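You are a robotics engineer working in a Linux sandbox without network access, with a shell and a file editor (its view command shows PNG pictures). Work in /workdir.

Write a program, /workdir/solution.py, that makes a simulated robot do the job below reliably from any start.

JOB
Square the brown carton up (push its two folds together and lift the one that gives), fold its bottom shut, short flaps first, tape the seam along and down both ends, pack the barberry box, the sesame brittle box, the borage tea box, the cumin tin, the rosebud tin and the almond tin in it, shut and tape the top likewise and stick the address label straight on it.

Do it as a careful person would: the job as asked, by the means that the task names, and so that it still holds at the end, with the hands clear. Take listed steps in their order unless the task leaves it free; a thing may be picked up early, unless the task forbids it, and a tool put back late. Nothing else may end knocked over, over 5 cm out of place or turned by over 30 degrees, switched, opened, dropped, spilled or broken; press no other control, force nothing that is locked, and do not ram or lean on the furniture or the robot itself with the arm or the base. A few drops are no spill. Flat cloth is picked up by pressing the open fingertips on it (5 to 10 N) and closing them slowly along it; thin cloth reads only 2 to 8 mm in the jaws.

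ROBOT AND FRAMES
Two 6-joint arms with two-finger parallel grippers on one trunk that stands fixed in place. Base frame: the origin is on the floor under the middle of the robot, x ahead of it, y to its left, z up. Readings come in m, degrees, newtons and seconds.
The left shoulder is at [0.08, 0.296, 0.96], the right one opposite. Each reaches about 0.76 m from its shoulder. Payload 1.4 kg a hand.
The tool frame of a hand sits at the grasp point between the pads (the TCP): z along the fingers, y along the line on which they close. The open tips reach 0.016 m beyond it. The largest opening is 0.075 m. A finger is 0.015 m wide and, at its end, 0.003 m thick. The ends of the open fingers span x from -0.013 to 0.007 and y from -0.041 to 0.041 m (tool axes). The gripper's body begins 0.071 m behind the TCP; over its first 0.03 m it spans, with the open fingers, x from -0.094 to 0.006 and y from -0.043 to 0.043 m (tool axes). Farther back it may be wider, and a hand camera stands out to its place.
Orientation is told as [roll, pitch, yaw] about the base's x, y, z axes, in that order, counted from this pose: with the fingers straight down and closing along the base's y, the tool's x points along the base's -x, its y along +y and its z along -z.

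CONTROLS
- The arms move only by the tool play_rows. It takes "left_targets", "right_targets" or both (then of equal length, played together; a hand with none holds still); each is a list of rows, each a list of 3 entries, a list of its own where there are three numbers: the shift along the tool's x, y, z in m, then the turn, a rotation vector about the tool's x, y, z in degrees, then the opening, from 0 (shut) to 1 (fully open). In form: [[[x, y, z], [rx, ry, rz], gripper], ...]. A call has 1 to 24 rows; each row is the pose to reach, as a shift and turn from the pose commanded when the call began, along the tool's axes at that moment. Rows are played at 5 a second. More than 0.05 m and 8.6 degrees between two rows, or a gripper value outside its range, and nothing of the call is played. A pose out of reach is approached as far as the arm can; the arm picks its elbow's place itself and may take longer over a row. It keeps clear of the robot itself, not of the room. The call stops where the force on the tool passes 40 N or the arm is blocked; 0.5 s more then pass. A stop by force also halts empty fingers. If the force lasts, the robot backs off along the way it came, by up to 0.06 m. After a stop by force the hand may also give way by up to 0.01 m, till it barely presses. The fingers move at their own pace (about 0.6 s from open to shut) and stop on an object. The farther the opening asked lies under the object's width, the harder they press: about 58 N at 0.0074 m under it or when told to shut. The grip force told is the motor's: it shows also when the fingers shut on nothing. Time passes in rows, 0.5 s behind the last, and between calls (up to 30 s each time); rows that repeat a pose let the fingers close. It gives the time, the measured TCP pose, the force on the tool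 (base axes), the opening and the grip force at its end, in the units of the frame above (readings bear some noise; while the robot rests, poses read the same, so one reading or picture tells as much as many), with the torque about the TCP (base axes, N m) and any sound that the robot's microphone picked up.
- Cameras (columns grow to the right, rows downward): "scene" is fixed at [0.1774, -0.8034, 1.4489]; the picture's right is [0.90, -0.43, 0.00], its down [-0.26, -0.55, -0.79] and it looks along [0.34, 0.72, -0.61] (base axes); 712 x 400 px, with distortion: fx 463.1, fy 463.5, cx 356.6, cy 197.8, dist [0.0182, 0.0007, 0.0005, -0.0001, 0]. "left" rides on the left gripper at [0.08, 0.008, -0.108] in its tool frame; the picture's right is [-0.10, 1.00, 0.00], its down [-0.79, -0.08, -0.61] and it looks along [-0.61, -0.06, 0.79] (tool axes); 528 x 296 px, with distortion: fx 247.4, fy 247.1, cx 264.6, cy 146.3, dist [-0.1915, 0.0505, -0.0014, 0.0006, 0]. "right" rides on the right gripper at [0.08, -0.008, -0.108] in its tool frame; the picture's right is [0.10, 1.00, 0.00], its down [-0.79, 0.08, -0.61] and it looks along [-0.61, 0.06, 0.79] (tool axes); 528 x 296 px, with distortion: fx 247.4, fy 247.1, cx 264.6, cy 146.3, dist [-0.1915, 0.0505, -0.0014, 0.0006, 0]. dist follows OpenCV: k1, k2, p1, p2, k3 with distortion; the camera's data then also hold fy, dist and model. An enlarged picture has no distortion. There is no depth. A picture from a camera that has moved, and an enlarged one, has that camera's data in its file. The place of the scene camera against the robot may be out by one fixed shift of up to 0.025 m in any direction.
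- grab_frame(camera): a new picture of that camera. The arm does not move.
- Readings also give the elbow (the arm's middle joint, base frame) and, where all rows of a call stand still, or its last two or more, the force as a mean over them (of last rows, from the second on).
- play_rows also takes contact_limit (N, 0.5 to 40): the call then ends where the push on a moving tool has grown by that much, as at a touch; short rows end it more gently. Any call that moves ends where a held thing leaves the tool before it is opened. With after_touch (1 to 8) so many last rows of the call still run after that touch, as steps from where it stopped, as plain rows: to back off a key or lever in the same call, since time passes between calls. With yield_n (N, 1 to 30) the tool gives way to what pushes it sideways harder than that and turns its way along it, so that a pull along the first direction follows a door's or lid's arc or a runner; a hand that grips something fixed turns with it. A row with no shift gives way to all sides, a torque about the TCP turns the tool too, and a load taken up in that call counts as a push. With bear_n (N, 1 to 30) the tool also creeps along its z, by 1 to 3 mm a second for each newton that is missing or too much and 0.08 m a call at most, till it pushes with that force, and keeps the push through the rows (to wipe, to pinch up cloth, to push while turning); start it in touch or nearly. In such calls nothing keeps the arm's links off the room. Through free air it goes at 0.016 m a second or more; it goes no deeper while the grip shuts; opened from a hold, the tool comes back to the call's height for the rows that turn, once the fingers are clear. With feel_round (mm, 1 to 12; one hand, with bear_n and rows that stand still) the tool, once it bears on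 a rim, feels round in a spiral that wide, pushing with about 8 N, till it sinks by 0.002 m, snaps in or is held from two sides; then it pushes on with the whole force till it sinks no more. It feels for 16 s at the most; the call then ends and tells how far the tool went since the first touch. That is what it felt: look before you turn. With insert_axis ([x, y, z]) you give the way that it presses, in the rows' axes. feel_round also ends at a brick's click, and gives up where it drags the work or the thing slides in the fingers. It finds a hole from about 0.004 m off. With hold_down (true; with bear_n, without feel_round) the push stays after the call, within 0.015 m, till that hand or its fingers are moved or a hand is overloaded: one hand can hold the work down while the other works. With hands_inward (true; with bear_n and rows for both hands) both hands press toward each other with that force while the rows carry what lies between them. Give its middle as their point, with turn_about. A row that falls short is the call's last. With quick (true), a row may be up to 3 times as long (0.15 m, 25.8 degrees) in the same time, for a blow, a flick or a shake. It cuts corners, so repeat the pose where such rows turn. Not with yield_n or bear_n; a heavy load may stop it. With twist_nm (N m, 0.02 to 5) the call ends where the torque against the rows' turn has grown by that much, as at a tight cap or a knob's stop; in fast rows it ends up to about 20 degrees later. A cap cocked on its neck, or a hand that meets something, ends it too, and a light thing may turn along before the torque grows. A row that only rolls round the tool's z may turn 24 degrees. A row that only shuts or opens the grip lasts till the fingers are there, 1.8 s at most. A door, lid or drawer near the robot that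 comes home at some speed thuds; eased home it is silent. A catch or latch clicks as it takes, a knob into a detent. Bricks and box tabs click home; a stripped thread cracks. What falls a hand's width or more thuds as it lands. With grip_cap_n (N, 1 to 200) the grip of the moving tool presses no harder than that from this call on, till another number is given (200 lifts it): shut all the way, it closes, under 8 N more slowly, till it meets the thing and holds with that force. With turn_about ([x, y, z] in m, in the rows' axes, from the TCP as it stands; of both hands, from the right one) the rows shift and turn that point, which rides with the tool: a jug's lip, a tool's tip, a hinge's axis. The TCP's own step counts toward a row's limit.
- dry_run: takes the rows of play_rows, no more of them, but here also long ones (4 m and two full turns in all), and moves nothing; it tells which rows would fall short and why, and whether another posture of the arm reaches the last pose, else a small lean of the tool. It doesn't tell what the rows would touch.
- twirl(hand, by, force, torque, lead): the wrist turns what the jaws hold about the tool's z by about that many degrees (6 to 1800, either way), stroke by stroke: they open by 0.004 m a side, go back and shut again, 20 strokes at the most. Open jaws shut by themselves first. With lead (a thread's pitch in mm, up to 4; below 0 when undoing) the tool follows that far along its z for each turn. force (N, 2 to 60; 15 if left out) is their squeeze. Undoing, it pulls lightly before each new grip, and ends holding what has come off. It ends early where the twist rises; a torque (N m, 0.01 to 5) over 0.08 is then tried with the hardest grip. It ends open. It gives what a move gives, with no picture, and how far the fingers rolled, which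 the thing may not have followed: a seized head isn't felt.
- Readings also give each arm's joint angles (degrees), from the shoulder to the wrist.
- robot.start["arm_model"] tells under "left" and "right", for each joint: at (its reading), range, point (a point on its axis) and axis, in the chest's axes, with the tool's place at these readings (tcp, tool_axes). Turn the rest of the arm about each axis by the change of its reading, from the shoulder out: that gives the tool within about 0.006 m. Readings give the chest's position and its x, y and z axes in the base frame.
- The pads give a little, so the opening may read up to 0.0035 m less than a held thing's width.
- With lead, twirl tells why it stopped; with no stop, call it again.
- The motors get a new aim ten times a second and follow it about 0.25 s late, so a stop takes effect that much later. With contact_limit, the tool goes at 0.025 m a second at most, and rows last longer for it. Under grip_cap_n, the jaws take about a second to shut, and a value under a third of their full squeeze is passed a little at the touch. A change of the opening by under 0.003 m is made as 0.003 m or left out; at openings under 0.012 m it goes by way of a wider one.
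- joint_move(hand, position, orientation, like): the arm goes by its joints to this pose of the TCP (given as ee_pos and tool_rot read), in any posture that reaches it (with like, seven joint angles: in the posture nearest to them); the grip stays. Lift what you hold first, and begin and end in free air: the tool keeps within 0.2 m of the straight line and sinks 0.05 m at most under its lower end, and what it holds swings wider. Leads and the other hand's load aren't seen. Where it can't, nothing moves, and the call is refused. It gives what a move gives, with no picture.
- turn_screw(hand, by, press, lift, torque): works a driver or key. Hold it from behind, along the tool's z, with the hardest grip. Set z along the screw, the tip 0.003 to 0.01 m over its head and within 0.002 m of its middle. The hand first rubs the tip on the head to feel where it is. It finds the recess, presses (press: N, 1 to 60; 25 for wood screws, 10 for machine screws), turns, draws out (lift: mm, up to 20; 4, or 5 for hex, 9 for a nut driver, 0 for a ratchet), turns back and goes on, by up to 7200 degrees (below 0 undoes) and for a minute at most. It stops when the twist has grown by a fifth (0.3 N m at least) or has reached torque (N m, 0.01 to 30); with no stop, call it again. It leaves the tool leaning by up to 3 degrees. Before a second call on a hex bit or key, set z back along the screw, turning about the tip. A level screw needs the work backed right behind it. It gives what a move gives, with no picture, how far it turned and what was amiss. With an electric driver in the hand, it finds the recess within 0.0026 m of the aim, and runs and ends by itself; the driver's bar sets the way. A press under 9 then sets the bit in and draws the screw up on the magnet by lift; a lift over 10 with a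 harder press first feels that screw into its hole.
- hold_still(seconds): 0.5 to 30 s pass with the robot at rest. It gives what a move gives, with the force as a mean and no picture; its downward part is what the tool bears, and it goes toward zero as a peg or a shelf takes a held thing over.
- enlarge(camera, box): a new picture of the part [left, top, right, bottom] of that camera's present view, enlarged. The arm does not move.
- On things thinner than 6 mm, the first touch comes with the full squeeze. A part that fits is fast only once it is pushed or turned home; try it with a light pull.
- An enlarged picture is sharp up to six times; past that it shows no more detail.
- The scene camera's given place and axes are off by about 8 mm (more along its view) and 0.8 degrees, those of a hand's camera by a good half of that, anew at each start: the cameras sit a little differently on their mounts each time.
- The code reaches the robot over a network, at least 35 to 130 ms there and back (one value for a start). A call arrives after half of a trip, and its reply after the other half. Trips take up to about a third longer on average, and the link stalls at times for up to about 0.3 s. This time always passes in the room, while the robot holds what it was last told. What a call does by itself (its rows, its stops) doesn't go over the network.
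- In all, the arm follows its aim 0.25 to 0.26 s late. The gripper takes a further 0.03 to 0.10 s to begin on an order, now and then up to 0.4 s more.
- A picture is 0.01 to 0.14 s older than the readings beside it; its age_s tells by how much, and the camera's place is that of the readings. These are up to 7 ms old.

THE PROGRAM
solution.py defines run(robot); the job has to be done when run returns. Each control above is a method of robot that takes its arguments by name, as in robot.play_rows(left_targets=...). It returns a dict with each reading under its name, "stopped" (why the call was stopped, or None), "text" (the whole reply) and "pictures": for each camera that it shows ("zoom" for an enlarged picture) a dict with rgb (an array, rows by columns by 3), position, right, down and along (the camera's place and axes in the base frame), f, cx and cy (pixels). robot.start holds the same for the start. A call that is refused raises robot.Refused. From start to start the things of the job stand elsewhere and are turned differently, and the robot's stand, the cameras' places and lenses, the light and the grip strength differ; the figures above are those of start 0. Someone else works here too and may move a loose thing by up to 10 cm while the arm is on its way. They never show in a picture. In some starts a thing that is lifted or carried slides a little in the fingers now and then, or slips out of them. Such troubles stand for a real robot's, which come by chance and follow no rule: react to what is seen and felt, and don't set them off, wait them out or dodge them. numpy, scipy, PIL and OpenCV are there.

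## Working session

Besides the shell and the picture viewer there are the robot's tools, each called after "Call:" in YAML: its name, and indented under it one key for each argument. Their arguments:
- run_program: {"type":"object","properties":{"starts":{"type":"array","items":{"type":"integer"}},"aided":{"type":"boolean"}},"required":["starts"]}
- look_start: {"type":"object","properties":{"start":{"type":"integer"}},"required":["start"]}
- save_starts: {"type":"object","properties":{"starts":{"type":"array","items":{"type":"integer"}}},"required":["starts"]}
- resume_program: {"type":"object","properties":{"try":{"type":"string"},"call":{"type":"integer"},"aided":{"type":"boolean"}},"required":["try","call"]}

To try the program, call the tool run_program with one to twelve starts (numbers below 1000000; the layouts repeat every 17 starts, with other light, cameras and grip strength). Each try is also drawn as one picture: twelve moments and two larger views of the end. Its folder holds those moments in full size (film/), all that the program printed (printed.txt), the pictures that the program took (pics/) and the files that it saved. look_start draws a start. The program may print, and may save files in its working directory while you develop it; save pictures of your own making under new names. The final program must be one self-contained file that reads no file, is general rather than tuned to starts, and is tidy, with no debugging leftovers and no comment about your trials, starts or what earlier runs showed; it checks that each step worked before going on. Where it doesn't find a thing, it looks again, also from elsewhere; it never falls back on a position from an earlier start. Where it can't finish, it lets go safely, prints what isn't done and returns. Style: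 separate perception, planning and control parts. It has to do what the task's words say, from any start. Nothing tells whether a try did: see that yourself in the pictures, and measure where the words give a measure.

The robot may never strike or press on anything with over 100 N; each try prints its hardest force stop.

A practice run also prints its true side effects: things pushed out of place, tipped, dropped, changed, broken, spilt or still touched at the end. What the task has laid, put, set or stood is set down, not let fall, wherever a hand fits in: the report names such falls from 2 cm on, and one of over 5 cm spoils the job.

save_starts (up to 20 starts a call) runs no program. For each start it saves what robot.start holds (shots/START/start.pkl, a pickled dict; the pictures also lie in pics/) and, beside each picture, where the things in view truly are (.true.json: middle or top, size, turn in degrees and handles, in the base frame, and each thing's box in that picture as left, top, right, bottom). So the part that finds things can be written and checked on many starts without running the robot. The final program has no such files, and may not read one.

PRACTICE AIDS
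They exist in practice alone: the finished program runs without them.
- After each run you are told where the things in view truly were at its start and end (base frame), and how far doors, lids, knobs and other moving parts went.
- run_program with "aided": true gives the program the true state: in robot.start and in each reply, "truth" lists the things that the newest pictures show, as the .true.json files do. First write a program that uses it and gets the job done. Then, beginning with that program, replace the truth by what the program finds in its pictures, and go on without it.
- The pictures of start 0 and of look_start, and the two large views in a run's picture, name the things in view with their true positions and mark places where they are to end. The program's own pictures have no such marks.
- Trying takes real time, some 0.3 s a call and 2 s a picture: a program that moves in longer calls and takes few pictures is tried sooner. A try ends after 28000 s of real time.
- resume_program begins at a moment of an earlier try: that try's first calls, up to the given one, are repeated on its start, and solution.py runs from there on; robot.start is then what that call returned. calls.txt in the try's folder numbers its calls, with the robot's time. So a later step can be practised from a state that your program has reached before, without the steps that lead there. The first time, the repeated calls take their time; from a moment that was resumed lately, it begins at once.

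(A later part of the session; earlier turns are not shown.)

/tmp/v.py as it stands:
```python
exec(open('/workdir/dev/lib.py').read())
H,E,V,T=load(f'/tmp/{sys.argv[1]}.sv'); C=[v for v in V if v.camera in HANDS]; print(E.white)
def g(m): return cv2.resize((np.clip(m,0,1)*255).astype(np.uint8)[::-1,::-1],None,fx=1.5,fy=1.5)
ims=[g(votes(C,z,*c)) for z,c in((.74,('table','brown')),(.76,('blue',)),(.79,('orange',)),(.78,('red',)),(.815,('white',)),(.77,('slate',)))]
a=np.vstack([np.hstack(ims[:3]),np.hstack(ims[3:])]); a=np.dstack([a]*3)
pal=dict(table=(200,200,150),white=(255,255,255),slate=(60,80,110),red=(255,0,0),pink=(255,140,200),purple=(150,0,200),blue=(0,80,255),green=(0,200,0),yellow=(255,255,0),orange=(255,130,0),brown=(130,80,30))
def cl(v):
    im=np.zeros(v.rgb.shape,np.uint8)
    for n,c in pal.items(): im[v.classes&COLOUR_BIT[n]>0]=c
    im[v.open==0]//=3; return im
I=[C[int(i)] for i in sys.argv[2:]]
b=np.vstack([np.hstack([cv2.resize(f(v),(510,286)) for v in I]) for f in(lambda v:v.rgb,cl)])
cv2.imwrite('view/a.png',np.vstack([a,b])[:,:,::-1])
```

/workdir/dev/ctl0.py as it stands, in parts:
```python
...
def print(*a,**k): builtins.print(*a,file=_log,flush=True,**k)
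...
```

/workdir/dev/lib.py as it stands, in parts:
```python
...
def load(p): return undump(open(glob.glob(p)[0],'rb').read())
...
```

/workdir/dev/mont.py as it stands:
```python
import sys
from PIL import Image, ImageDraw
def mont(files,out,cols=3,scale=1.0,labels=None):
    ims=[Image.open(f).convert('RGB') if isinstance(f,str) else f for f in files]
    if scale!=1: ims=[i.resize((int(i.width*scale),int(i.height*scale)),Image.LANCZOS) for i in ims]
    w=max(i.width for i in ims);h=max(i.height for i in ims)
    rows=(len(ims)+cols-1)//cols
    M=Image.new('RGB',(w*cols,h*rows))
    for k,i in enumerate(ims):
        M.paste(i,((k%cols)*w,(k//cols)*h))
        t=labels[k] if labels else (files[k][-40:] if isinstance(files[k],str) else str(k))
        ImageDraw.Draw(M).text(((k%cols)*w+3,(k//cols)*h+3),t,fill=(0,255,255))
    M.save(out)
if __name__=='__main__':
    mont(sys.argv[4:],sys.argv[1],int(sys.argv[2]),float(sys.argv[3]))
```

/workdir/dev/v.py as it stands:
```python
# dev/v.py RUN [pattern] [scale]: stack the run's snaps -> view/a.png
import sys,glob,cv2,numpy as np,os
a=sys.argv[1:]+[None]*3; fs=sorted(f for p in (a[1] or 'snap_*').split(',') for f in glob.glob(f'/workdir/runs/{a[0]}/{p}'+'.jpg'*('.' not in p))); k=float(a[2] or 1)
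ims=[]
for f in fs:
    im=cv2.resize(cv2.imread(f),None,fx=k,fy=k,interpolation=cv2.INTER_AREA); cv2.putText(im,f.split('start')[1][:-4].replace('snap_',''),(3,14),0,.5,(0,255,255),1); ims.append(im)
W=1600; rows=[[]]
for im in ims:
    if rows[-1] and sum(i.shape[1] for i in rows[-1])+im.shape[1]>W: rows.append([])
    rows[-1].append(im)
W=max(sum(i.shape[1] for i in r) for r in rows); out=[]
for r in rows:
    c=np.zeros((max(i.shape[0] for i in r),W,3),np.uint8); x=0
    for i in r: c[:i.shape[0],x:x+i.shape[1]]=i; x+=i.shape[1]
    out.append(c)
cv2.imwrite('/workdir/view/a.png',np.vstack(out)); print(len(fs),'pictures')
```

View /workdir/runs/093_start100/film.png

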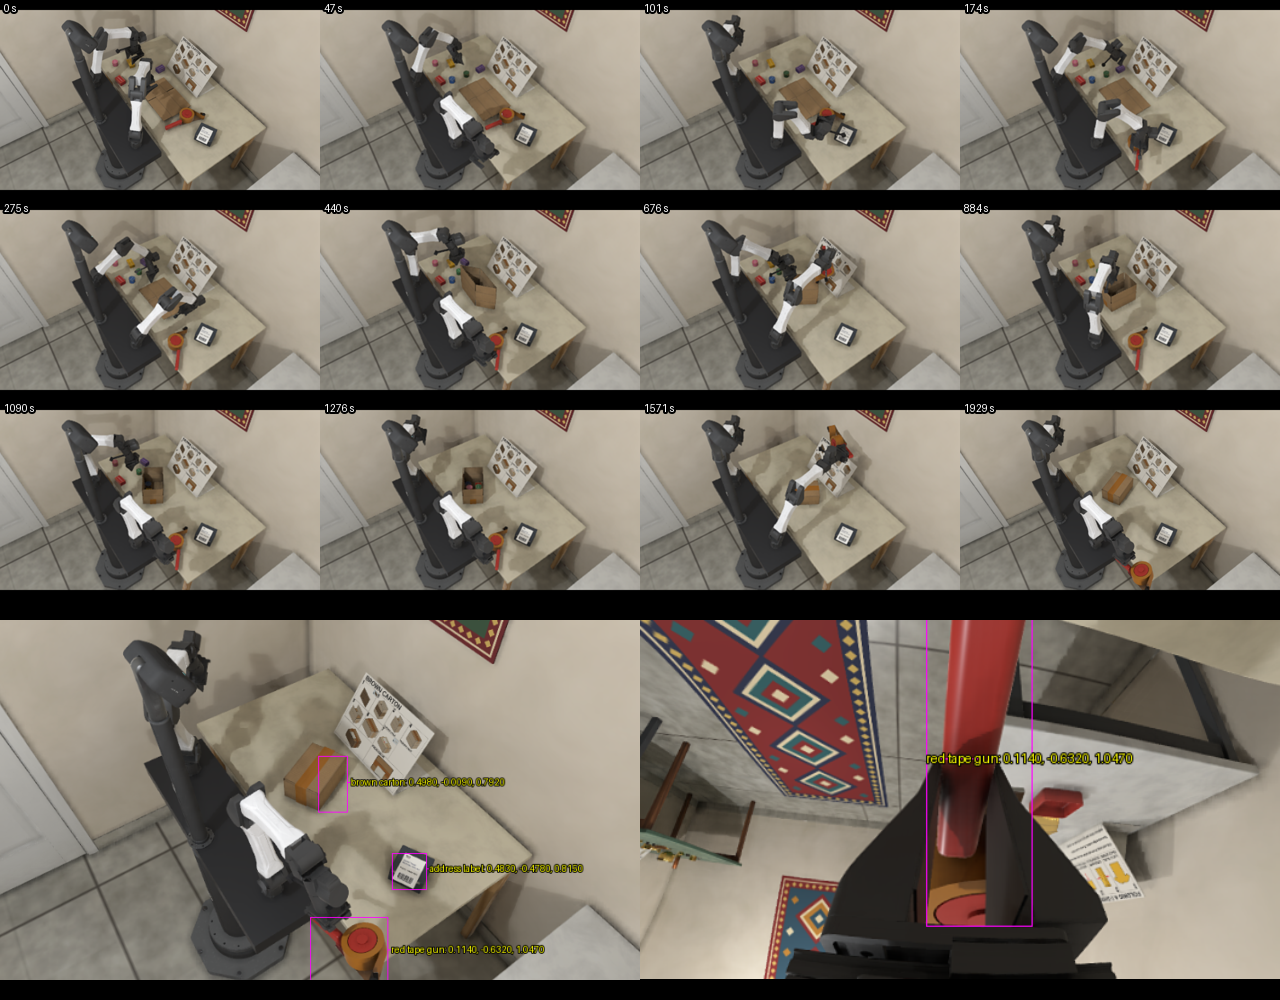

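```bash
cd /workdir; awk '$1>=884 && $1<=925' runs/093_start100/moves.txt | cut -c1-170; ls runs/093_start100 | tr '\n' ' ' | cut -c1-1500; echo; echo 114; cut -c1-190 runs/093_start114/log.txt | awk '/== 0 /,/== 3 /' ; awk '/== 6 /,/== 7 /' runs/093_start114/log.txt | cut -c1-190
```

```text
885 1663 send R11 z0.917 w0.0 g44 
887 1664 send R2 z0.916 w0.0 g45 
889 1668 send R12 z0.850 w60.3 g0 
891 1670 send R5 z0.774 w60.3 g0 
893 1671 send R1 z0.771 w60.3 g0 
894 1671 send R1 z0.772 w60.3 g0 
895 1672 send R1 z0.772 w60.3 g0 
896 1673 send R1 z0.772 w21.8 g58 
897 1675 send R3 z0.772 w21.8 g58 
898 1676 send R5 z0.848 w23.3 g27 
899 1683 send R24 z0.980 w21.8 g58 
900 1688 send R24 z0.962 w21.8 g58 
901 1692 send R16 z0.842 w21.8 g58 
902 1693 send R4 z0.791 w21.8 g58 
906 1695 send L5 z1.041 w0.0 g42 R5 z0.792 w21.8 g58 
907 1698 send R8 z0.865 w21.8 g58 
908 1702 send R19 z0.850 w21.8 g58 
909 1704 send R4 z0.791 w21.8 g58 
910 1711 send R24 z0.976 w21.8 g58 
911 1714 send R14 z1.046 w21.8 g58 
912 1715 resync 
913 1716 resync 
914 1717 send R3 z1.047 w21.8 g58 
915 1721 send L14 z1.027 w0.0 g42 
917 1724 send L14 z1.042 w0.0 g43 
918 1730 send R24 z1.043 w21.8 g58 
919 1733 send R11 z1.029 w21.8 g58 
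921 1739 send R24 z1.050 w21.8 g58 
922 1742 send R11 z1.048 w21.8 g58 
924 1748 send R22 z0.919 w21.8 g58 
calls.txt ck1.pkl ck10.pkl ck11.pkl ck12.pkl ck13.pkl ck14.pkl ck2.pkl ck3.pkl ck4.pkl ck5.pkl ck6.pkl ck7.pkl ck8.pkl ck9.pkl fail.pkl film film.png fit_0077_tape.pkl fit_0079_tape.pkl fit_0081_tape.pkl fit_0096_bora.pkl fit_0098_bora.pkl fit_0115_cumi.pkl fit_0117_cumi.pkl fit_0139_carton.pkl fit_0173_carton.pkl fit_0209_carton.pkl fit_0229_carton.pkl fit_0237_carton.pkl fit_0249_carton.pkl fit_0253_carton.pkl fit_0257_carton.pkl fit_0268_carton.pkl fit_0289_carton.pkl fit_0306_carton.pkl fit_0322_carton.pkl fit_0345_carton.pkl fit_0347_tape.pkl fit_0349_tape.pkl fit_0351_tape.pkl fit_0423_carton.pkl fit_0431_carton.pkl fit_0448_carton.pkl fit_0465_carton.pkl fit_0484_carton.pkl fit_0486_sesa.pkl fit_0488_sesa.pkl fit_0490_sesa.pkl fit_0501_carton.pkl fit_0512_almo.pkl fit_0514_almo.pkl fit_0516_almo.pkl fit_0526_carton.pkl fit_0551_carton.pkl fit_0569_carton.pkl fit_0571_barb.pkl fit_0573_barb.pkl fit_0575_barb.pkl fit_0586_carton.pkl fit_0596_bora.pkl fit_0598_bora.pkl fit_0600_bora.pkl fit_0611_carton.pkl fit_0620_rose.pkl fit_0623_rose.pkl fit_0625_rose.pkl fit_0636_carton.pkl fit_0647_cumi.pkl fit_0649_cumi.pkl fit_0651_cumi.pkl fit_0663_carton.pkl fit_0678_carton.pkl fit_0688_carton.pkl fit_0699_carton.pkl fit_0723_carton.pkl fit_0741_carton.pkl fit_0758_carton.pkl fit_0781_carton.pkl fit_0783_tape.pkl fit_0785_tape.pkl fit_0787_tape.pkl fit_0864_carton.pkl fit_0883_carton.pkl fit_0886_tape.pkl fit_0888_tape.pkl fit_0890_tape.pkl fit_0892_tape.pkl fit_0923_carton.pkl 

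114
[2] == 0 look over the table t=2
[75] barb -3,-2,-0.6d | sesa -1,-6,-1.1d | bora -3,-6,-0.6d | cumi -1,-4 | rose -2,-4 | almo 0,-5 | tape -5,-5,0.0d | addr -8,-7,-0.4d | cart -3,-6,-0.4d
[75] == 1 lay the tape gun ready t=112
[77] SPOT True tape -4,-7,-0.5d
[79] SPOT True tape -3,-5,-0.1d
[80] down (-0.3 -1.0 -3.6)
[81] SPOT True tape -7,-5,0.0d
[93] == 2 make room t=168
[95] SPOT True bora -5,-5,-0.8d
[96] down (-0.5 -3.1 -2.2)
[97] SPOT True bora -5,-6,-0.6d
[101] fetch borage tea box left 1.0 [0.415 0.425] 0.046
[110] SPOT True rose -2,-5
[111] down (-1.6 -0.0 -3.0)
[112] SPOT True rose -1,-5
[116] fetch rosebud tin left 1.0 [0.39 0.55] 0.051
[123] == 3 square the carton up t=217
[454] == 6 pack the sesame brittle box t=858
[454] lead ('left', 'back', 1, 15) 13
[470] FIT (420 81) [-122.9   92.4    2.1   -0.4    1.8    1.4] moved (0.1 1.0) n472 s0.97 err (-3.6 -5.2 0.5) 0.1d
[472] SPOT True sesa -1,-6,-0.9d
[474] SPOT True sesa -3,-6,-0.7d
[475] down (-1.9 -3.6 -9.8)
[476] SPOT True sesa -6,-5,-4.6d
[482] STOP stopped in row 5 (left hand): the held thing left the tool; the commanded pose is now the measured one
[485] FAIL Trouble('a move ended early (stopped in row 5 (left hand): the held thing left the tool; the commanded pose is now the measured one)') pack:2057>fetch:2044>pick:1909>move:1521>pla
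[488] state C(426 88 748) y-123 t90 sh87 b:90,90,90,90 t:-1,1,1,0
[500] FIT (420 81) [-123.1   92.6    2.    -0.2    2.     0.6] moved (-0.0 0.3) n457 s0.95 err (-3.6 -4.9 0.5) -0.1d
[503] inside sesame brittle box 0
[505] SPOT True sesa -2,-8,-1.0d
[508] SPOT True sesa -2,-6,-0.4d
[509] down (-11 -5.6 -38)
[512] SPOT True sesa 1,-6,-0.5d
[514] SPOT True sesa -1,-5,-0.2d
[515] down (-1.9 1.3 -8.8)
[516] SPOT True sesa -2,-5,1.6d
[522] fetch sesame brittle box left 0.984 [0.515 0.325] 0.05
[533] SPOT True sesa -2,-5,-0.5d
[534] down (-1.1 -1.8 -4.1)
[535] SPOT True sesa -3,-4,-0.2d
[545] FIT (420 81) [-123.2   92.6    2.    -0.2    2.     0.7] moved (-0.1 -0.1) n266 s0.92 err (-3.9 -5.1 0.5) -0.2d
[550] packed sesame brittle box (-2.1 1.5 -7.3) 0.047
[553] inside sesame brittle box 45
[554] done 6 C(426 88 748) y-123 t90 sh87 b:90,90,90,90 t:-1,1,1,0
[554] == 7 pack the almond tin t=1059
```

```bash
cd /workdir; cat > /tmp/h.py <<'E'
exec(open('dev/lib.py').read())
run,name=sys.argv[1:3]; last=None
for f in sorted(glob.glob(f'runs/{run}/fit_*.pkl')):
    x=load(f); T=x[4]; t=[v for k,v in T.items() if k.startswith(name)]
    if t:
        c=np.round(t[0]['centre'],3).tolist()+[round(t[0].get('yaw',0))]
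        if c!=last: print(f.split('/')[-1],c); last=c
E
python3 /tmp/h.py 093_start114 barb; ls runs/093_start114/snap* runs/093_start100/snap* | xargs -n1 basename | tr '\n' ' '; python3 dev/v.py '093_start100' 'snap_09[03]*' 0.8
```

```text
fit_0077_tape.pkl [0.381, 0.286, 0.758, -171]
fit_0214_carton.pkl [0.22, 0.312, 0.025, 10]
snap_0230_done3.jpg snap_0424_done4.jpg snap_0466_done5.jpg snap_0510_done6.jpg snap_0533_done7.jpg snap_0593_done8.jpg snap_0618_done9.jpg snap_0645_done10.jpg snap_0671_done11.jpg snap_0865_done12.jpg snap_0884_done13.jpg snap_0905_fail.jpg snap_0936_fail.jpg snap_0966_fail.jpg snap_0996_fail.jpg snap_0215_done3.jpg snap_0427_done4.jpg snap_0454_done5.jpg snap_0488_fail.jpg snap_0554_done6.jpg snap_0596_done7.jpg snap_0644_fail.jpg snap_0671_fail.jpg snap_0698_fail.jpg snap_0725_fail.jpg 2 pictures
```

View /workdir/view/a.png

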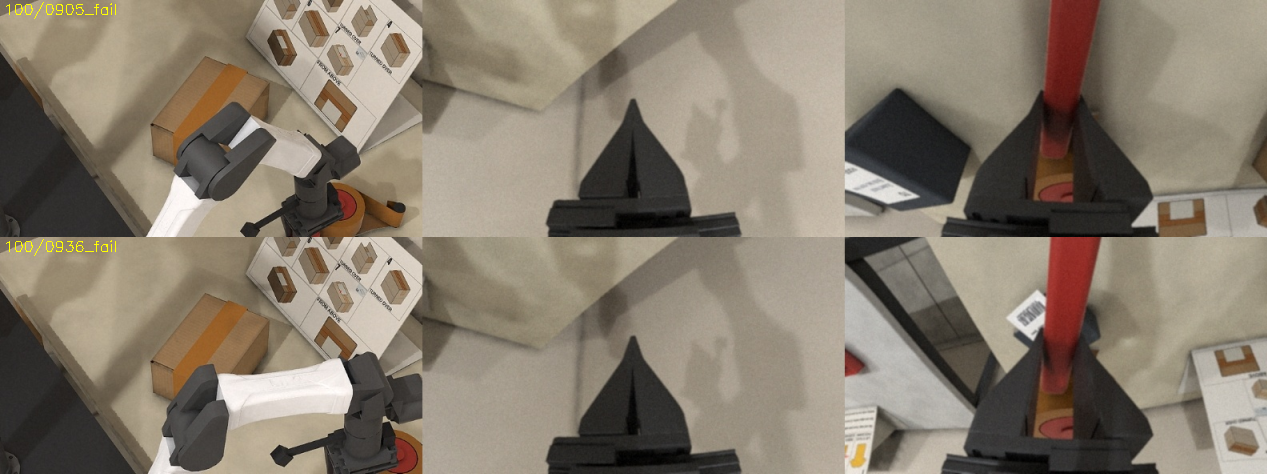

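```bash
cd /workdir; awk '/== 3 /,/== 4 /' runs/093_start114/log.txt | cut -c1-150 | grep -v push; ls runs/093_start114/pics | grep png | awk 'NR>36 && NR<75' | tr '\n' ' '; ls runs/093_start114/film; grep -n "def way_in" -B1 -A14 src/*.py
```

```text
[123] == 3 square the carton up t=217
[132] FIT (501 120) [89.7  1.6] moved (-0.7 0.6) n558 s0.99 err (-3.7 -5.0 0.0) -0.3d
[132] slide 7 ((38, 25), (0, 0), 0) [0.46  0.12  0.742]
[146] rise (-1.8 -1.0) ['(-1.2 -1.8 0.0)', '(-0.8 1.8 -1.0)']
[147] clamped ['(-2.4 2.6 -2.3)', '(-1.7 -2.8 -2.3)']
[148] slid ['(-5.6 4.2 -2.2)', '(-10 -2.6 -2.1)']
[158] FIT (465 120) [90.4  1.5] moved (5.0 0.2) n536 s0.98 err (-4.0 -4.8 0.0) -0.6d
[169] rise (-1.7 -0.3) ['(0.1 -1.9 0.1)', '(-0.8 1.7 -0.9)']
[194] FIT (464 122) [89.6 46.4] moved (-1.4 2.2) n498 s0.95 err (-4.5 -3.7 0.0) -0.4d
[214] FIT (433 72) [89.5 40.8] moved (8.9 -1.6) n466 s0.86 err (-3.0 -3.7 0.5) -0.5d
[215] done 3 C(462 133 911) y-90 t90 sh42 b:0,-0,0,1 t:1,1,0,0
[215] == 4 shut and tape the bottom t=418
085_right.png 087_right.png 090_right.png 094_right.png 096_right.png 098_right.png 115_left.png 117_left.png 132_left.png 134_left.png 151_left.png 155_right.png 157_zoom.png 180_left.png 184_right.png 186_zoom.png 220_left.png 223_right.png 225_zoom.png 240_left.png 244_right.png 247_zoom.png 248_zoom.png 251_left.png 255_right.png 258_zoom.png 269_left.png 272_right.png 275_zoom.png 286_left.png 287_right.png 288_zoom.png 290_left.png 291_right.png 292_zoom.png 294_left.png 295_right.png 296_zoom.png 00_0s.png
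01_34s.png
02_72s.png
03_146s.png
04_210s.png
05_303s.png
06_495s.png
07_681s.png
08_893s.png
09_1045s.png
10_1228s.png
11_1364s.png
src/e_moves.py-19-
src/e_moves.py:20:def way_in(arm, p, by=0.075):
src/e_moves.py-21-    """Poses from clear above a grip down to it."""
src/e_moves.py-22-    return [relaxed(arm, shifted(backed(p, by * 0.4), Z * by * 0.6)), relaxed(arm, shifted(backed(p, by * 0.2), Z * by * 0.3), 2), p]
src/e_moves.py-23-
src/e_moves.py-24-
src/e_moves.py-25-# Boxes and tins
src/e_moves.py-26-
src/e_moves.py-27-# Along and across the carton, height over the table; the hand's tilt, lean and twist; the grip's offset.
src/e_moves.py-28-# The wrist clears the flaps only over the far row, so the carton is turned half round after the first two.
src/e_moves.py-29-BERTHS = {
src/e_moves.py-30-    "sesame brittle box": (-0.034, -0.032, 0.013, 18, 20, 6, -0.004),
src/e_moves.py-31-    "almond tin": (0.058, -0.032, 0.014, 26, 18, 10, 0),
src/e_moves.py-32-    "barberry box": (0.034, 0.032, 0.015, 19, 20, 4, 0),
src/e_moves.py-33-    "borage tea box": (-0.058, 0.032, 0.015, 23, 19, 6, -0.008),
src/e_moves.py-34-    "rosebud tin": (-0.004, -0.03, 0.043, 1, 14, 1, 0),
--
src/e_moves.py-76-
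src/e_moves.py:77:def way_into_carton(arm, carton, name):
src/e_moves.py-78-    """From above the carton's middle line down to a berth."""
src/e_moves.py-79-    p = berth(carton, name) @ packing_grip(name, 0)
src/e_moves.py-80-    across, lean = BERTHS[name][1], BERTHS[name][4] * np.sign(BERTHS[name][1])
src/e_moves.py-81-    way = []
src/e_moves.py-82-    for height, early in ((0.235, 1), (0.18, 1), (0.135, 1), (0.1, 0.45)):
src/e_moves.py-83-        straight = turned_about(p, tips_of(p), cross(Z, carton.v), lean * early)
src/e_moves.py-84-        way.append(relaxed(arm, shifted(straight, Z * (TABLE + height - tips_of(p)[2]) - carton.v * across * early), 3))
src/e_moves.py-85-    return way + [shifted(p, Z * 0.008), p]
src/e_moves.py-86-
src/e_moves.py-87-
src/e_moves.py-88-# The carton's places for each piece of work: x, y and the heading of its length.
src/e_moves.py-89-SHORT_SPOT, LONG_SPOT, PACKING_SPOT, LABEL_SPOT = (0.43, 0.0, 95), (0.46, 0.0, 150), (0.42, 0.08, 57), (0.455, 0.06, 213)
src/e_moves.py-90-TIPPING_SPOT = 0.42, 0.0
src/e_moves.py-91-
--
src/h_work.py-19-
src/h_work.py:20:    def way_in(self, hand, p, by=0.075):
src/h_work.py-21-        return way_in(self.hands.arms[hand], p, by)
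src/h_work.py-22-
src/h_work.py-23-    def pick(self, name, plan, width, opening, squeeze, weight):
src/h_work.py-24-        """Take a loose thing. plan() gives the hand, the grip, and the pose to close in, both in the thing's frame."""
src/h_work.py-25-        hands, eyes, places = self.hands, self.eyes, self.world.places
src/h_work.py-26-
src/h_work.py-27-        def stays(planned):
src/h_work.py-28-            return eyes.spot(name, [eyes.view(hand)]) and gap(planned @ closing, places[name] @ closing)[0] < 0.012
src/h_work.py-29-
src/h_work.py-30-        for attempt in range(5):
src/h_work.py-31-            hand, grip, closing = plan()
src/h_work.py-32-            hands.travel(hand, self.way_in(hand, places[name] @ closing)[0], opening)
src/h_work.py-33-            if stays(places[name]):
src/h_work.py-34-                place = places[name]
```

View /workdir/runs/093_start114/film.png

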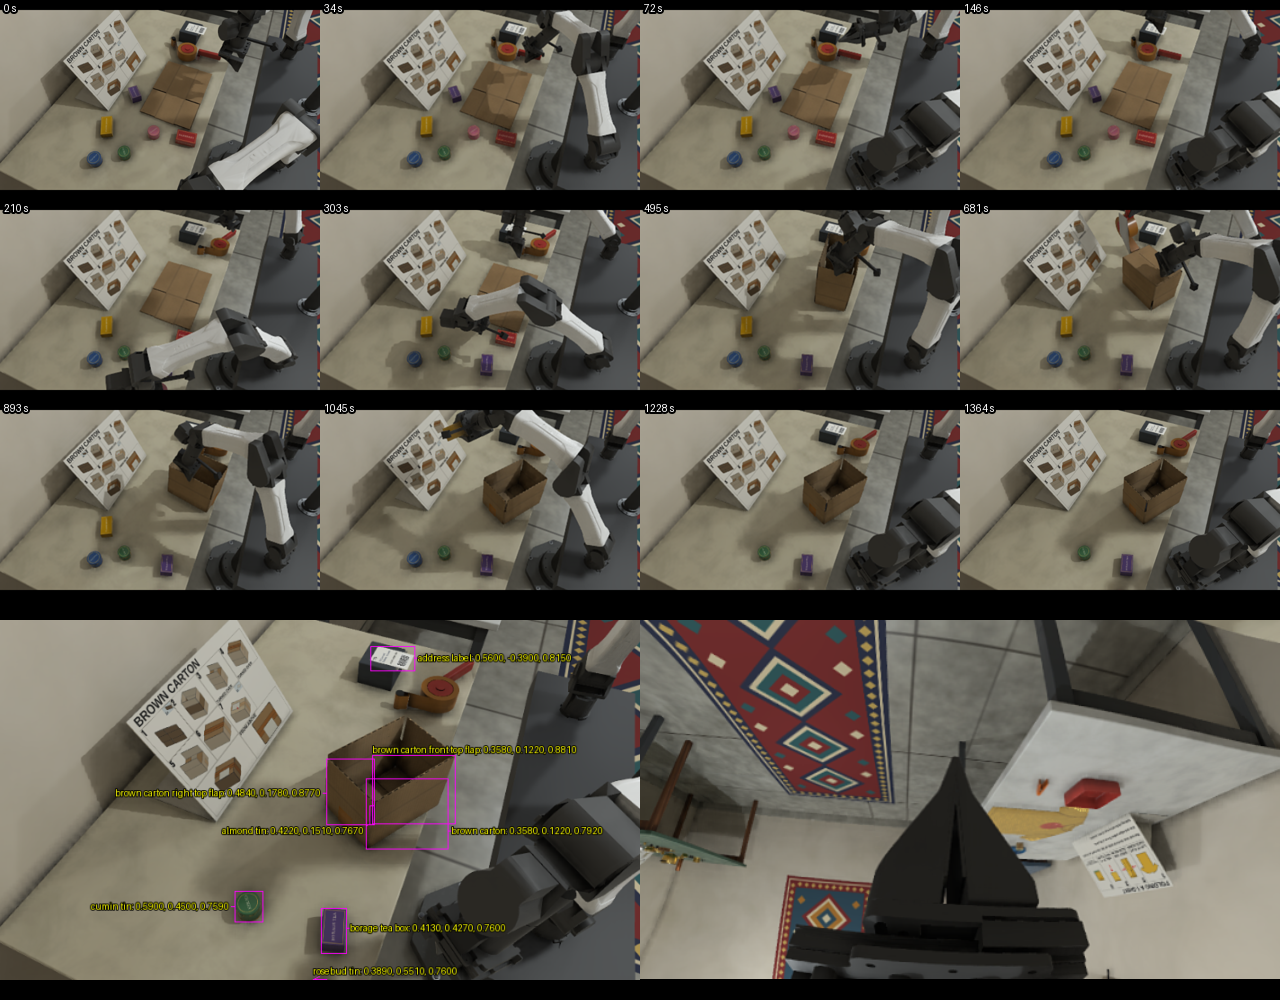

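```bash
cd /workdir; P=runs/093_start114/pics; python3 dev/mont.py view/a.png 3 0.8 $P/180_left.png $P/184_right.png $P/186_zoom.png $P/220_left.png $P/223_right.png $P/225_zoom.png $P/240_left.png $P/244_right.png $P/247_zoom.png; awk '$1>=158 && $1<=214' runs/093_start114/moves.txt | cut -c1-150 | grep -n -i -E "heard|stop"; awk '$1>=186 && $1<=212' runs/093_start114/moves.txt | cut -c1-100; grep -n "def lifting_grip" -A32 src/e_moves.py;  grep -n "def fold_pushers" -A22 src/e_moves.py
```

```text
42:203 395 send L22 z0.980 w3.0 g25  heard: thud
186 337 send L5 z0.817 w0.0 g9 R5 z0.930 w0.0 g44 
187 342 send R21 z1.041 w0.0 g45 
188 344 send L9 z1.035 w0.0 g9 
190 348 send L14 z1.044 w0.0 g9 
191 353 send R22 z1.034 w0.0 g45 
193 359 send R22 z1.041 w0.0 g45 
195 380 send L24 z0.977 w75.0 g0 
196 382 send L8 z0.866 w75.0 g0 
197 384 send L2 z0.851 w75.0 g0 
198 384 send L1 z0.851 w75.0 g0 
199 387 send L7 z0.891 w27.4 g0 
200 388 send L1 z0.907 w8.4 g5 
201 389 send L1 z0.914 w2.7 g58 
202 390 send L3 z0.914 w3.0 g24 
203 395 send L22 z0.980 w3.0 g25  heard: thud
204 397 send L1 z0.980 w40.1 g0 
205 398 send L4 z1.033 w40.1 g0 
206 401 send L11 z1.099 w40.1 g0 
208 405 send L14 z1.044 w40.1 g0 
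209 410 send R24 z1.092 w0.0 g45 
210 411 send R2 z1.091 w0.0 g44 
212 417 send R24 z1.042 w0.0 g44 
121:def lifting_grip(carton, hand, lean, dip=28):
122-    """A hand round the upper bottom flap of a carton on its side."""
123-    away, inward = -carton.up, -SIDE[hand] * carton.u
124-    axes = tool_axes((away * cosd(dip) - Z * sind(dip)) * cosd(lean) + inward * sind(lean), -inward)
125-    return pose(carton.on_flap("back", 0, 0.042)[0] - Z * 0.012, axes)
126-
127-
128-def standing_up(carton, hand, lean):
129-    """The way of the lifting grip that stands the tube on its other end."""
130-    away, start = -carton.up, lifting_grip(carton, hand, lean)[:3, 3]
131-    return [pose(vec(*start[:2], TABLE + z) + away * far, lifting_grip(carton, hand, lean, dip)[:3, :3])
132-            for far, z, dip in ((0, 0.195, 60), (0.02, 0.245, 85), (0.06, 0.25, 92), (0.1, 0.25, 92), (0.115, 0.238, 90), (0.11, 0.233, 90))]
133-
134-
135-def stood_up(carton):
136-    """Where a carton on its side comes to stand."""
137-    held = standing_up(carton, "right", 30)[-1][:3, 3]
138-    centre = held + (carton.up * sind(carton.shear) + carton.u * cosd(carton.shear)) * Carton.WIDTH / 2
139-    return Carton.standing(*centre[:2], heading(carton.u), carton.shear)
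140-
141-
142-# Flaps
143-
144-SPAN = 0.042
145-
146-
147-def flap_pinch(carton, side, end, along=0.008, pitch=32):
148-    """Fingers round an upright flap, the hand's top and camera toward one end of that flap."""
149-    toward = end * (carton.w if side in HANDS else carton.u)
150-    return pose(carton.on_flap(side, 0, 0.066)[0] + toward * along, leaning(toward, (toward, pitch)))
151-
152-
153-def on_outer_face(carton, side, angle, reach, along, axes, width, force=0.0):
110:def fold_pushers(carton, leans=(38, 30), pitches=(0, 0), offset=0.0, angle=0.0, spare=0.0):
111-    """Shut hands at the two folds of a carton on its side that has opened by an angle."""
112-    u, front = carton.u, vec(*carton.wall("front")[0][:2], TABLE) + carton.up * offset
113-    angle = max(angle, carton.shear if carton.shear > 3.5 else 2)
114-    points = (front + u * (0.114 + spare) + Z * 0.0022,
115-              front - u * (0.114 + spare + Carton.WIDTH * cosd(angle)) + Z * Carton.WIDTH * sind(angle))
116-    pitches = pitches[0], pitches[1] + max(0, angle - 30) * 0.2
117-    return {hand: at_tips(point, leaning(carton.up, (carton.up, pitch), (SIDE[hand] * u, lean)))
118-            for hand, point, lean, pitch in zip(HANDS, points, leans, pitches)}
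119-
120-
121-def lifting_grip(carton, hand, lean, dip=28):
122-    """A hand round the upper bottom flap of a carton on its side."""
123-    away, inward = -carton.up, -SIDE[hand] * carton.u
124-    axes = tool_axes((away * cosd(dip) - Z * sind(dip)) * cosd(lean) + inward * sind(lean), -inward)
125-    return pose(carton.on_flap("back", 0, 0.042)[0] - Z * 0.012, axes)
126-
127-
128-def standing_up(carton, hand, lean):
129-    """The way of the lifting grip that stands the tube on its other end."""
130-    away, start = -carton.up, lifting_grip(carton, hand, lean)[:3, 3]
131-    return [pose(vec(*start[:2], TABLE + z) + away * far, lifting_grip(carton, hand, lean, dip)[:3, :3])
132-            for far, z, dip in ((0, 0.195, 60), (0.02, 0.245, 85), (0.06, 0.25, 92), (0.1, 0.25, 92), (0.115, 0.238, 90), (0.11, 0.233, 90))]
```

View /workdir/view/a.png

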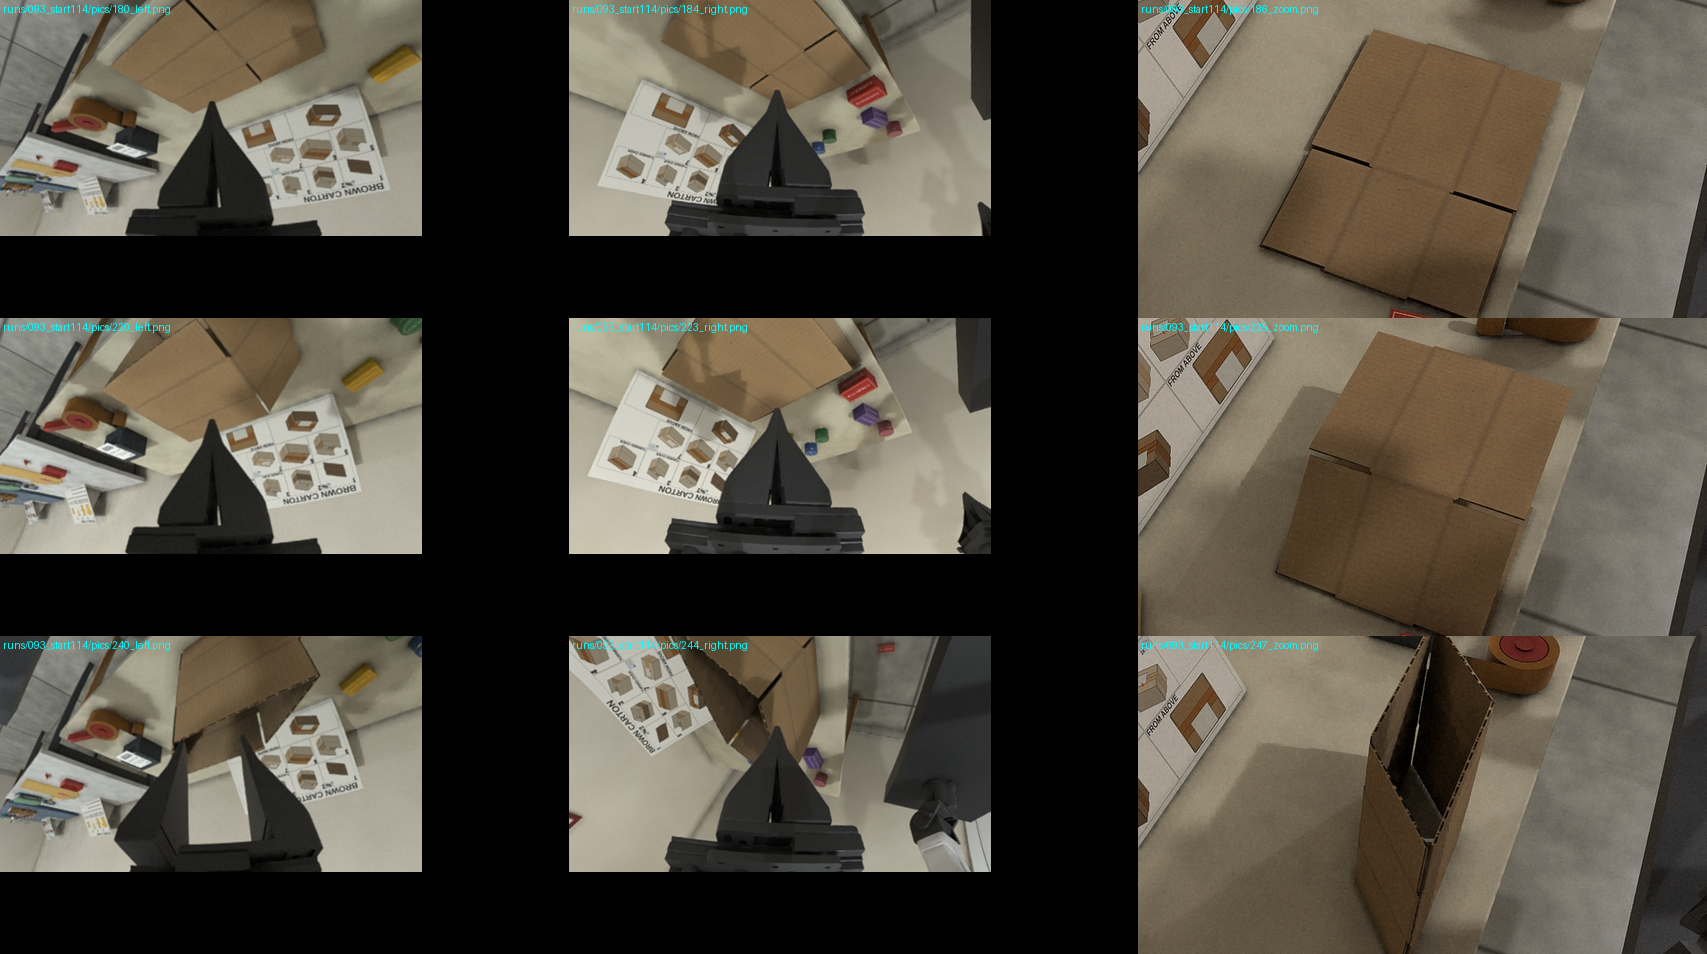

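```bash
cd /workdir; awk '$1>=760 && $1<=787' runs/093_start101/moves.txt | cut -c1-120; python3 /tmp/h.py 093_start101 barb; python3 - <<'E'
import cv2,glob,numpy as np
fs=sorted(glob.glob('runs/093_start101/ov_07[5-9]*barb.jpg'))
ims=[cv2.imread(f)[:300,-300:] for f in fs]; print([f[-13:] for f in fs])
top=np.hstack(ims); s=cv2.imread(glob.glob('runs/093_start101/snap_0789*')[0])
w=max(top.shape[1],s.shape[1]); pad=lambda a:np.pad(a,((0,0),(0,w-a.shape[1]),(0,0)))
cv2.imwrite('view/a.png',np.vstack([pad(top),pad(s)]))
E
sed -n 36,76p src/e_moves.py; grep -n "^GOODS" -A9 src/b_things.py
```

```text
761 1444 send L11 z0.853 w71.7 g0 
763 1446 send L5 z0.780 w71.7 g0 
765 1447 send L1 z0.773 w71.7 g0 
766 1449 send L1 z0.769 w49.5 g9 
767 1450 send L3 z0.769 w49.5 g9 
768 1452 send L5 z0.846 w49.5 g9 
769 1453 send L2 z0.839 w49.5 g9 
770 1454 send L4 z0.785 w49.5 g10 
771 1455 send L1 z0.777 w49.5 g10 
772 1456 send L1 z0.779 w49.5 g10 
773 1457 send L1 z0.779 w49.5 g10 
774 1458 send L2 z0.771 w49.5 g10 
775 1459 send L1 z0.771 w71.5 g0 
776 1460 send L5 z0.851 w71.5 g0 
777 1462 send L4 z0.846 w71.5 g0 
779 1463 send L5 z0.786 w71.5 g0 
781 1465 send L1 z0.795 w71.5 g0 
782 1465 send L1 z0.794 w71.5 g0 
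783 1466 send L1 z0.793 w71.5 g0 
784 1472 send L1 z0.791 w0.0 g46 
785 1473 send L3 z0.791 w0.0 g46 
786 1474 send L1 z0.794 w71.1 g0 
fit_0077_tape.pkl [0.711, 0.262, 0.758, -138]
fit_0682_carton.pkl [0.703, 0.258, 0.758, -137]
fit_0730_barb.pkl [0.576, 0.273, 0.758, 87]
fit_0755_carton.pkl [0.579, 0.274, 0.758, 88]
fit_0778_barb.pkl [0.569, 0.272, 0.758, 88]
fit_0801_carton.pkl [0.563, 0.258, 0.758, 89]
['0760_barb.jpg', '0762_barb.jpg', '0764_barb.jpg', '0778_barb.jpg', '0780_barb.jpg']
}


def good_grip(name, spin, tilt, offset=0.0, depth=0.022):
    """A tool pose in a good's frame; a positive tilt raises the camera's side."""
    side = level(spin)
    return at_tips(side * offset + Z * (GOODS[name].half[2] - depth), leaning(side, (-side, tilt)))


def spins_of(name):
    return range(0, 360, 30 if GOODS[name].round else 180)


def width_of(name):
    return 2 * GOODS[name].half[1]


def packing_grip(name, spin):
    return good_grip(name, spin, BERTHS[name][3], BERTHS[name][6], 0.017)


def fetching_grips(name):
    """Pairs of a grip and the tool pose to close in, handiest first. A good turns to fit the jaws as they close."""
    options = []
    for spin, tilt, lean, twist in itertools.product(spins_of(name), (0, -18, 18, -35, 30, -47), (0, 16, -16, 24, -24), (0, 16, -16, 28, -28)):
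        if not (GOODS[name].round and (lean or twist)):
            grip = good_grip(name, spin, tilt, 0.006 * sind(tilt))
            askew = turned_about(turned_about(grip, tips_of(grip), level(spin), lean), tips_of(grip), Z, twist)
            options.append((abs(tilt) + 2 * abs(lean) + 2 * abs(twist), grip, askew))
    return [option[1:] for option in sorted(options, key=lambda option: option[0])]


def berth(carton, name, leaned=True):
    """A good's place in the carton: as it is let go, leaning clear of the wall, or as it then rests."""
    along, across, height, _, lean, twist, _ = BERTHS[name]
    end, row = np.sign(along), np.sign(across)
    axes = turn(Z, heading(carton.u * end) - row * end * twist) @ turn(X, -row * end * lean * leaned)
    lowest = GOODS[name].moved(pose(axes=axes)).corners()[:, 2].min()
    return pose(vec(*(carton.centre + carton.u * along + carton.v * across)[:2], TABLE + height - lowest - 0.006 * (not leaned)), axes)


42:GOODS = {
43-    "barberry box": Solid(pose(), (0.042, 0.025, 0.018), "red"),
44-    "sesame brittle box": Solid(pose(), (0.045, 0.024, 0.015), "yellow"),
45-    "borage tea box": Solid(pose(), (0.036, 0.023, 0.02), "purple"),
46-    "cumin tin": Solid(pose(), (0.025, 0.025, 0.019), "green", True),
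47-    "rosebud tin": Solid(pose(), (0.026, 0.026, 0.02), "pink", True),
48-    "almond tin": Solid(pose(), (0.027, 0.027, 0.02), "blue", True),
49-}
50-
51-# The gun's frame: from its roller's middle, x away from the handle, y toward the roll.
```

View /workdir/view/a.png

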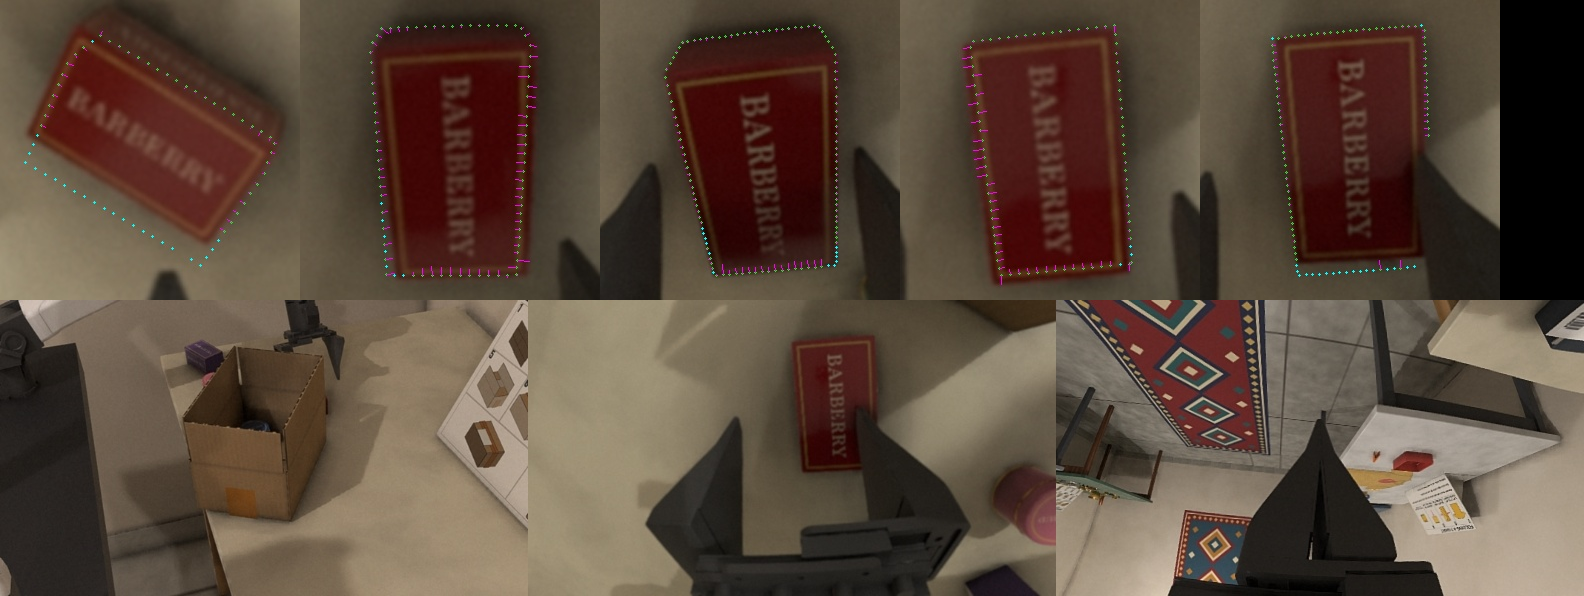

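```bash
cd /workdir; for s in 104 113 110 115; do echo "--- $s"; grep -n -B4 -A3 "FAIL" runs/093_start$s/log.txt | grep -v "rosebud\|rose " | cut -c1-260 | tail -9; done; echo; grep -c "snap" runs/093_start*/moves.txt | tr '\n' ' '; grep -l thud runs/093_start*/moves.txt; grep -h "arrive" runs/093_start*/log.txt | cut -c1-60 | tr '\n' ' '; grep -h STOP runs/093_start*/log.txt | cut -c1-120
```

```text
--- 104
--
274-[842] roll (126 -48) [40. -6.  0.] (3.3 -4.7 1.1) heard: snap
275-[843] roll (151 -45) [40  0  0] (3.7 6.5 8.8)
276-[846] gun in hand (-2.2 -2.8 -7.7) 5.28 82 0.678
277-[847] STOP stopped in row 24 (right hand): the arm was blocked; the commanded pose is now the measured one
278:[849] FAIL Trouble('a move ended early (stopped in row 24 (right hand): the arm was blocked; the commanded pose is now the measured one)') close:2617>tape:2604>set_back:1948>put:1917>arrive:1573>travel:1568>play:2943>play:1463>carry_on:1476
279-[852] state C(424 76 748) y148 t90 sh90 b:90,90,90,90 t:90,90,90,90
280-[873] FIT (480 2.1) [147.9  89.4  82.1  84.4  49.6  44.3] moved (2.6 0.2) n372 s0.90 err (-6.4 0.4 0.5) -0.1d
281-[873] FIT (481 2.2) [147.9  89.3  90.   89.8  89.4  89.8] moved (3.1 0.3) n379 s0.94 err (-6.0 0.5 0.5) -0.1d
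--- 113
233-[801] FIT (465 3.3) [155.   90.   84.9  85.   -1.1  24.3] moved (9.6 5.9) n431 s0.89 err (1.8 -0.6 0.5) 0.0d
234-[812] creased front 58
235-[816] FIT (474 0.9) [144.9  90.   85.   85.    9.1  18.2] moved (8.5 -2.3) n437 s0.92 err (-1.6 -0.1 0.5) -0.1d
236-[831] STOP stopped in row 8 (left hand): the arm was blocked; the commanded pose is now the measured one
237:[833] FAIL Trouble('a move ended early (stopped in row 8 (left hand): the arm was blocked; the commanded pose is now the measured one)') close:2616>shut:2397>press_longs:2477>move:1521>play:2943>play:1463>carry_on:1476
238-[836] state C(486 10 748) y146 t90 sh92 b:90,90,90,90 t:88,88,70,27
239-[851] FIT (484 11) [145.7  89.8  79.9  80.1  48.2  26.7] moved (11 9.8) n647 s0.98 err (-1.4 0.3 0.5) -0.3d
240-[858] FIT (484 11) [145.7  90.   79.9  79.9  49.7  26.7] moved (-0.2 0.0) n618 s0.97 err (-1.4 0.2 0.5) -0.3d
--- 110
--
292-[923] roll (126 -48) [40. -6.  0.] (1.5 -3.9 4.0) heard: snap
293-[924] roll (151 -45) [40  0  0] (4.6 10 13)
294-[927] gun in hand (-1.2 -1.3 -16) 7.236 102 1.0
295-[929] STOP stopped in row 7 (right hand): the held thing left the tool; the commanded pose is now the measured one
296:[932] FAIL Trouble('a move ended early (stopped in row 7 (right hand): the held thing left the tool; the commanded pose is now the measured one)') close:2617>tape:2604>set_back:1948>put:1917>arrive:1573>travel:1568>play:2943>play:1463>carry_on:1476
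297-[935] state C(464 2.0 748) y152 t90 sh90 b:90,90,90,90 t:90,90,90,90
298-[947] FIT (464 -0.5) [151.4  90.5  80.   80.2  45.2  45.6] moved (1.5 -0.2) n521 s0.85 err (0.8 -3.5 0.5) -0.6d
299-[947] FIT (464 -0.5) [151.4  90.5  90.   90.3  87.3  89.6] moved (1.5 -0.2) n580 s0.95 err (0.8 -3.4 0.5) -0.6d
--- 115
86-[346] roll (-48 12) [0 0 9] (8.7 -3.1 2.5) 
87-[347] roll (-32 12) [0 0 9] (3.2 -2.7 2.6) 
88-[348] roll (-16 12) [0 0 9] (1.9 -2.8 2.6) 
89-[349] roll (0.0 12) [0 0 9] (2.6 -2.8 2.7) 
90:[349] FAIL Trouble('the tape does not stick') close:2617>tape:2593
91-[352] state C(445 1.0 911) y-30 t90 sh88 b:90,90,90,90 t:-1,0,2,0
92-[375] FIT (458 -1.2) [149.7  87.6  80.3  80.1  59.7  52.7] moved (0.2 -0.3) n393 s0.72 err (10 -1.1 0.5) -0.3d
93-[375] FIT (458 -1.6) [149.6  87.6  90.   90.4  91.5  90.9] moved (-0.0 -0.7) n503 s0.95 err (10 -1.4 0.5) -0.4d

runs/093_start100/moves.txt:2 runs/093_start101/moves.txt:1 runs/093_start104/moves.txt:3 runs/093_start106/moves.txt:2 runs/093_start108/moves.txt:2 runs/093_start110/moves.txt:3 runs/093_start111/moves.txt:2 runs/093_start112/moves.txt:2 runs/093_start113/moves.txt:2 runs/093_start114/moves.txt:1 runs/093_start115/moves.txt:4 runs/093_start116/moves.txt:2 runs/093_start111/moves.txt
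runs/093_start114/moves.txt
runs/093_start116/moves.txt
[902] arrive (-35 -1.0 -16) [902] FAIL Trouble('a hand has met something on its way') pu [909] arrive (-20 3.9 -12) [939] arrive (-15 2.2 -12) [969] arrive (-18 0.7 -12) [999] arrive (-17 2.7 -13) [849] FAIL Trouble('a move ended early (stopped in row 24 (r [932] FAIL Trouble('a move ended early (stopped in row 7 (ri [664] STOP stopped in row 5 (left hand): the held thing left the tool; the commanded pose is now the measured one
[738] STOP stopped in row 5 (left hand): the held thing left the tool; the commanded pose is now the measured one
[608] STOP stopped in row 5 (left hand): the held thing left the tool; the commanded pose is now the measured one
[847] STOP stopped in row 24 (right hand): the arm was blocked; the commanded pose is now the measured one
[686] STOP stopped in row 5 (left hand): the held thing left the tool; the commanded pose is now the measured one
[929] STOP stopped in row 7 (right hand): the held thing left the tool; the commanded pose is now the measured one
[831] STOP stopped in row 8 (left hand): the arm was blocked; the commanded pose is now the measured one
[482] STOP stopped in row 5 (left hand): the held thing left the tool; the commanded pose is now the measured one
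```

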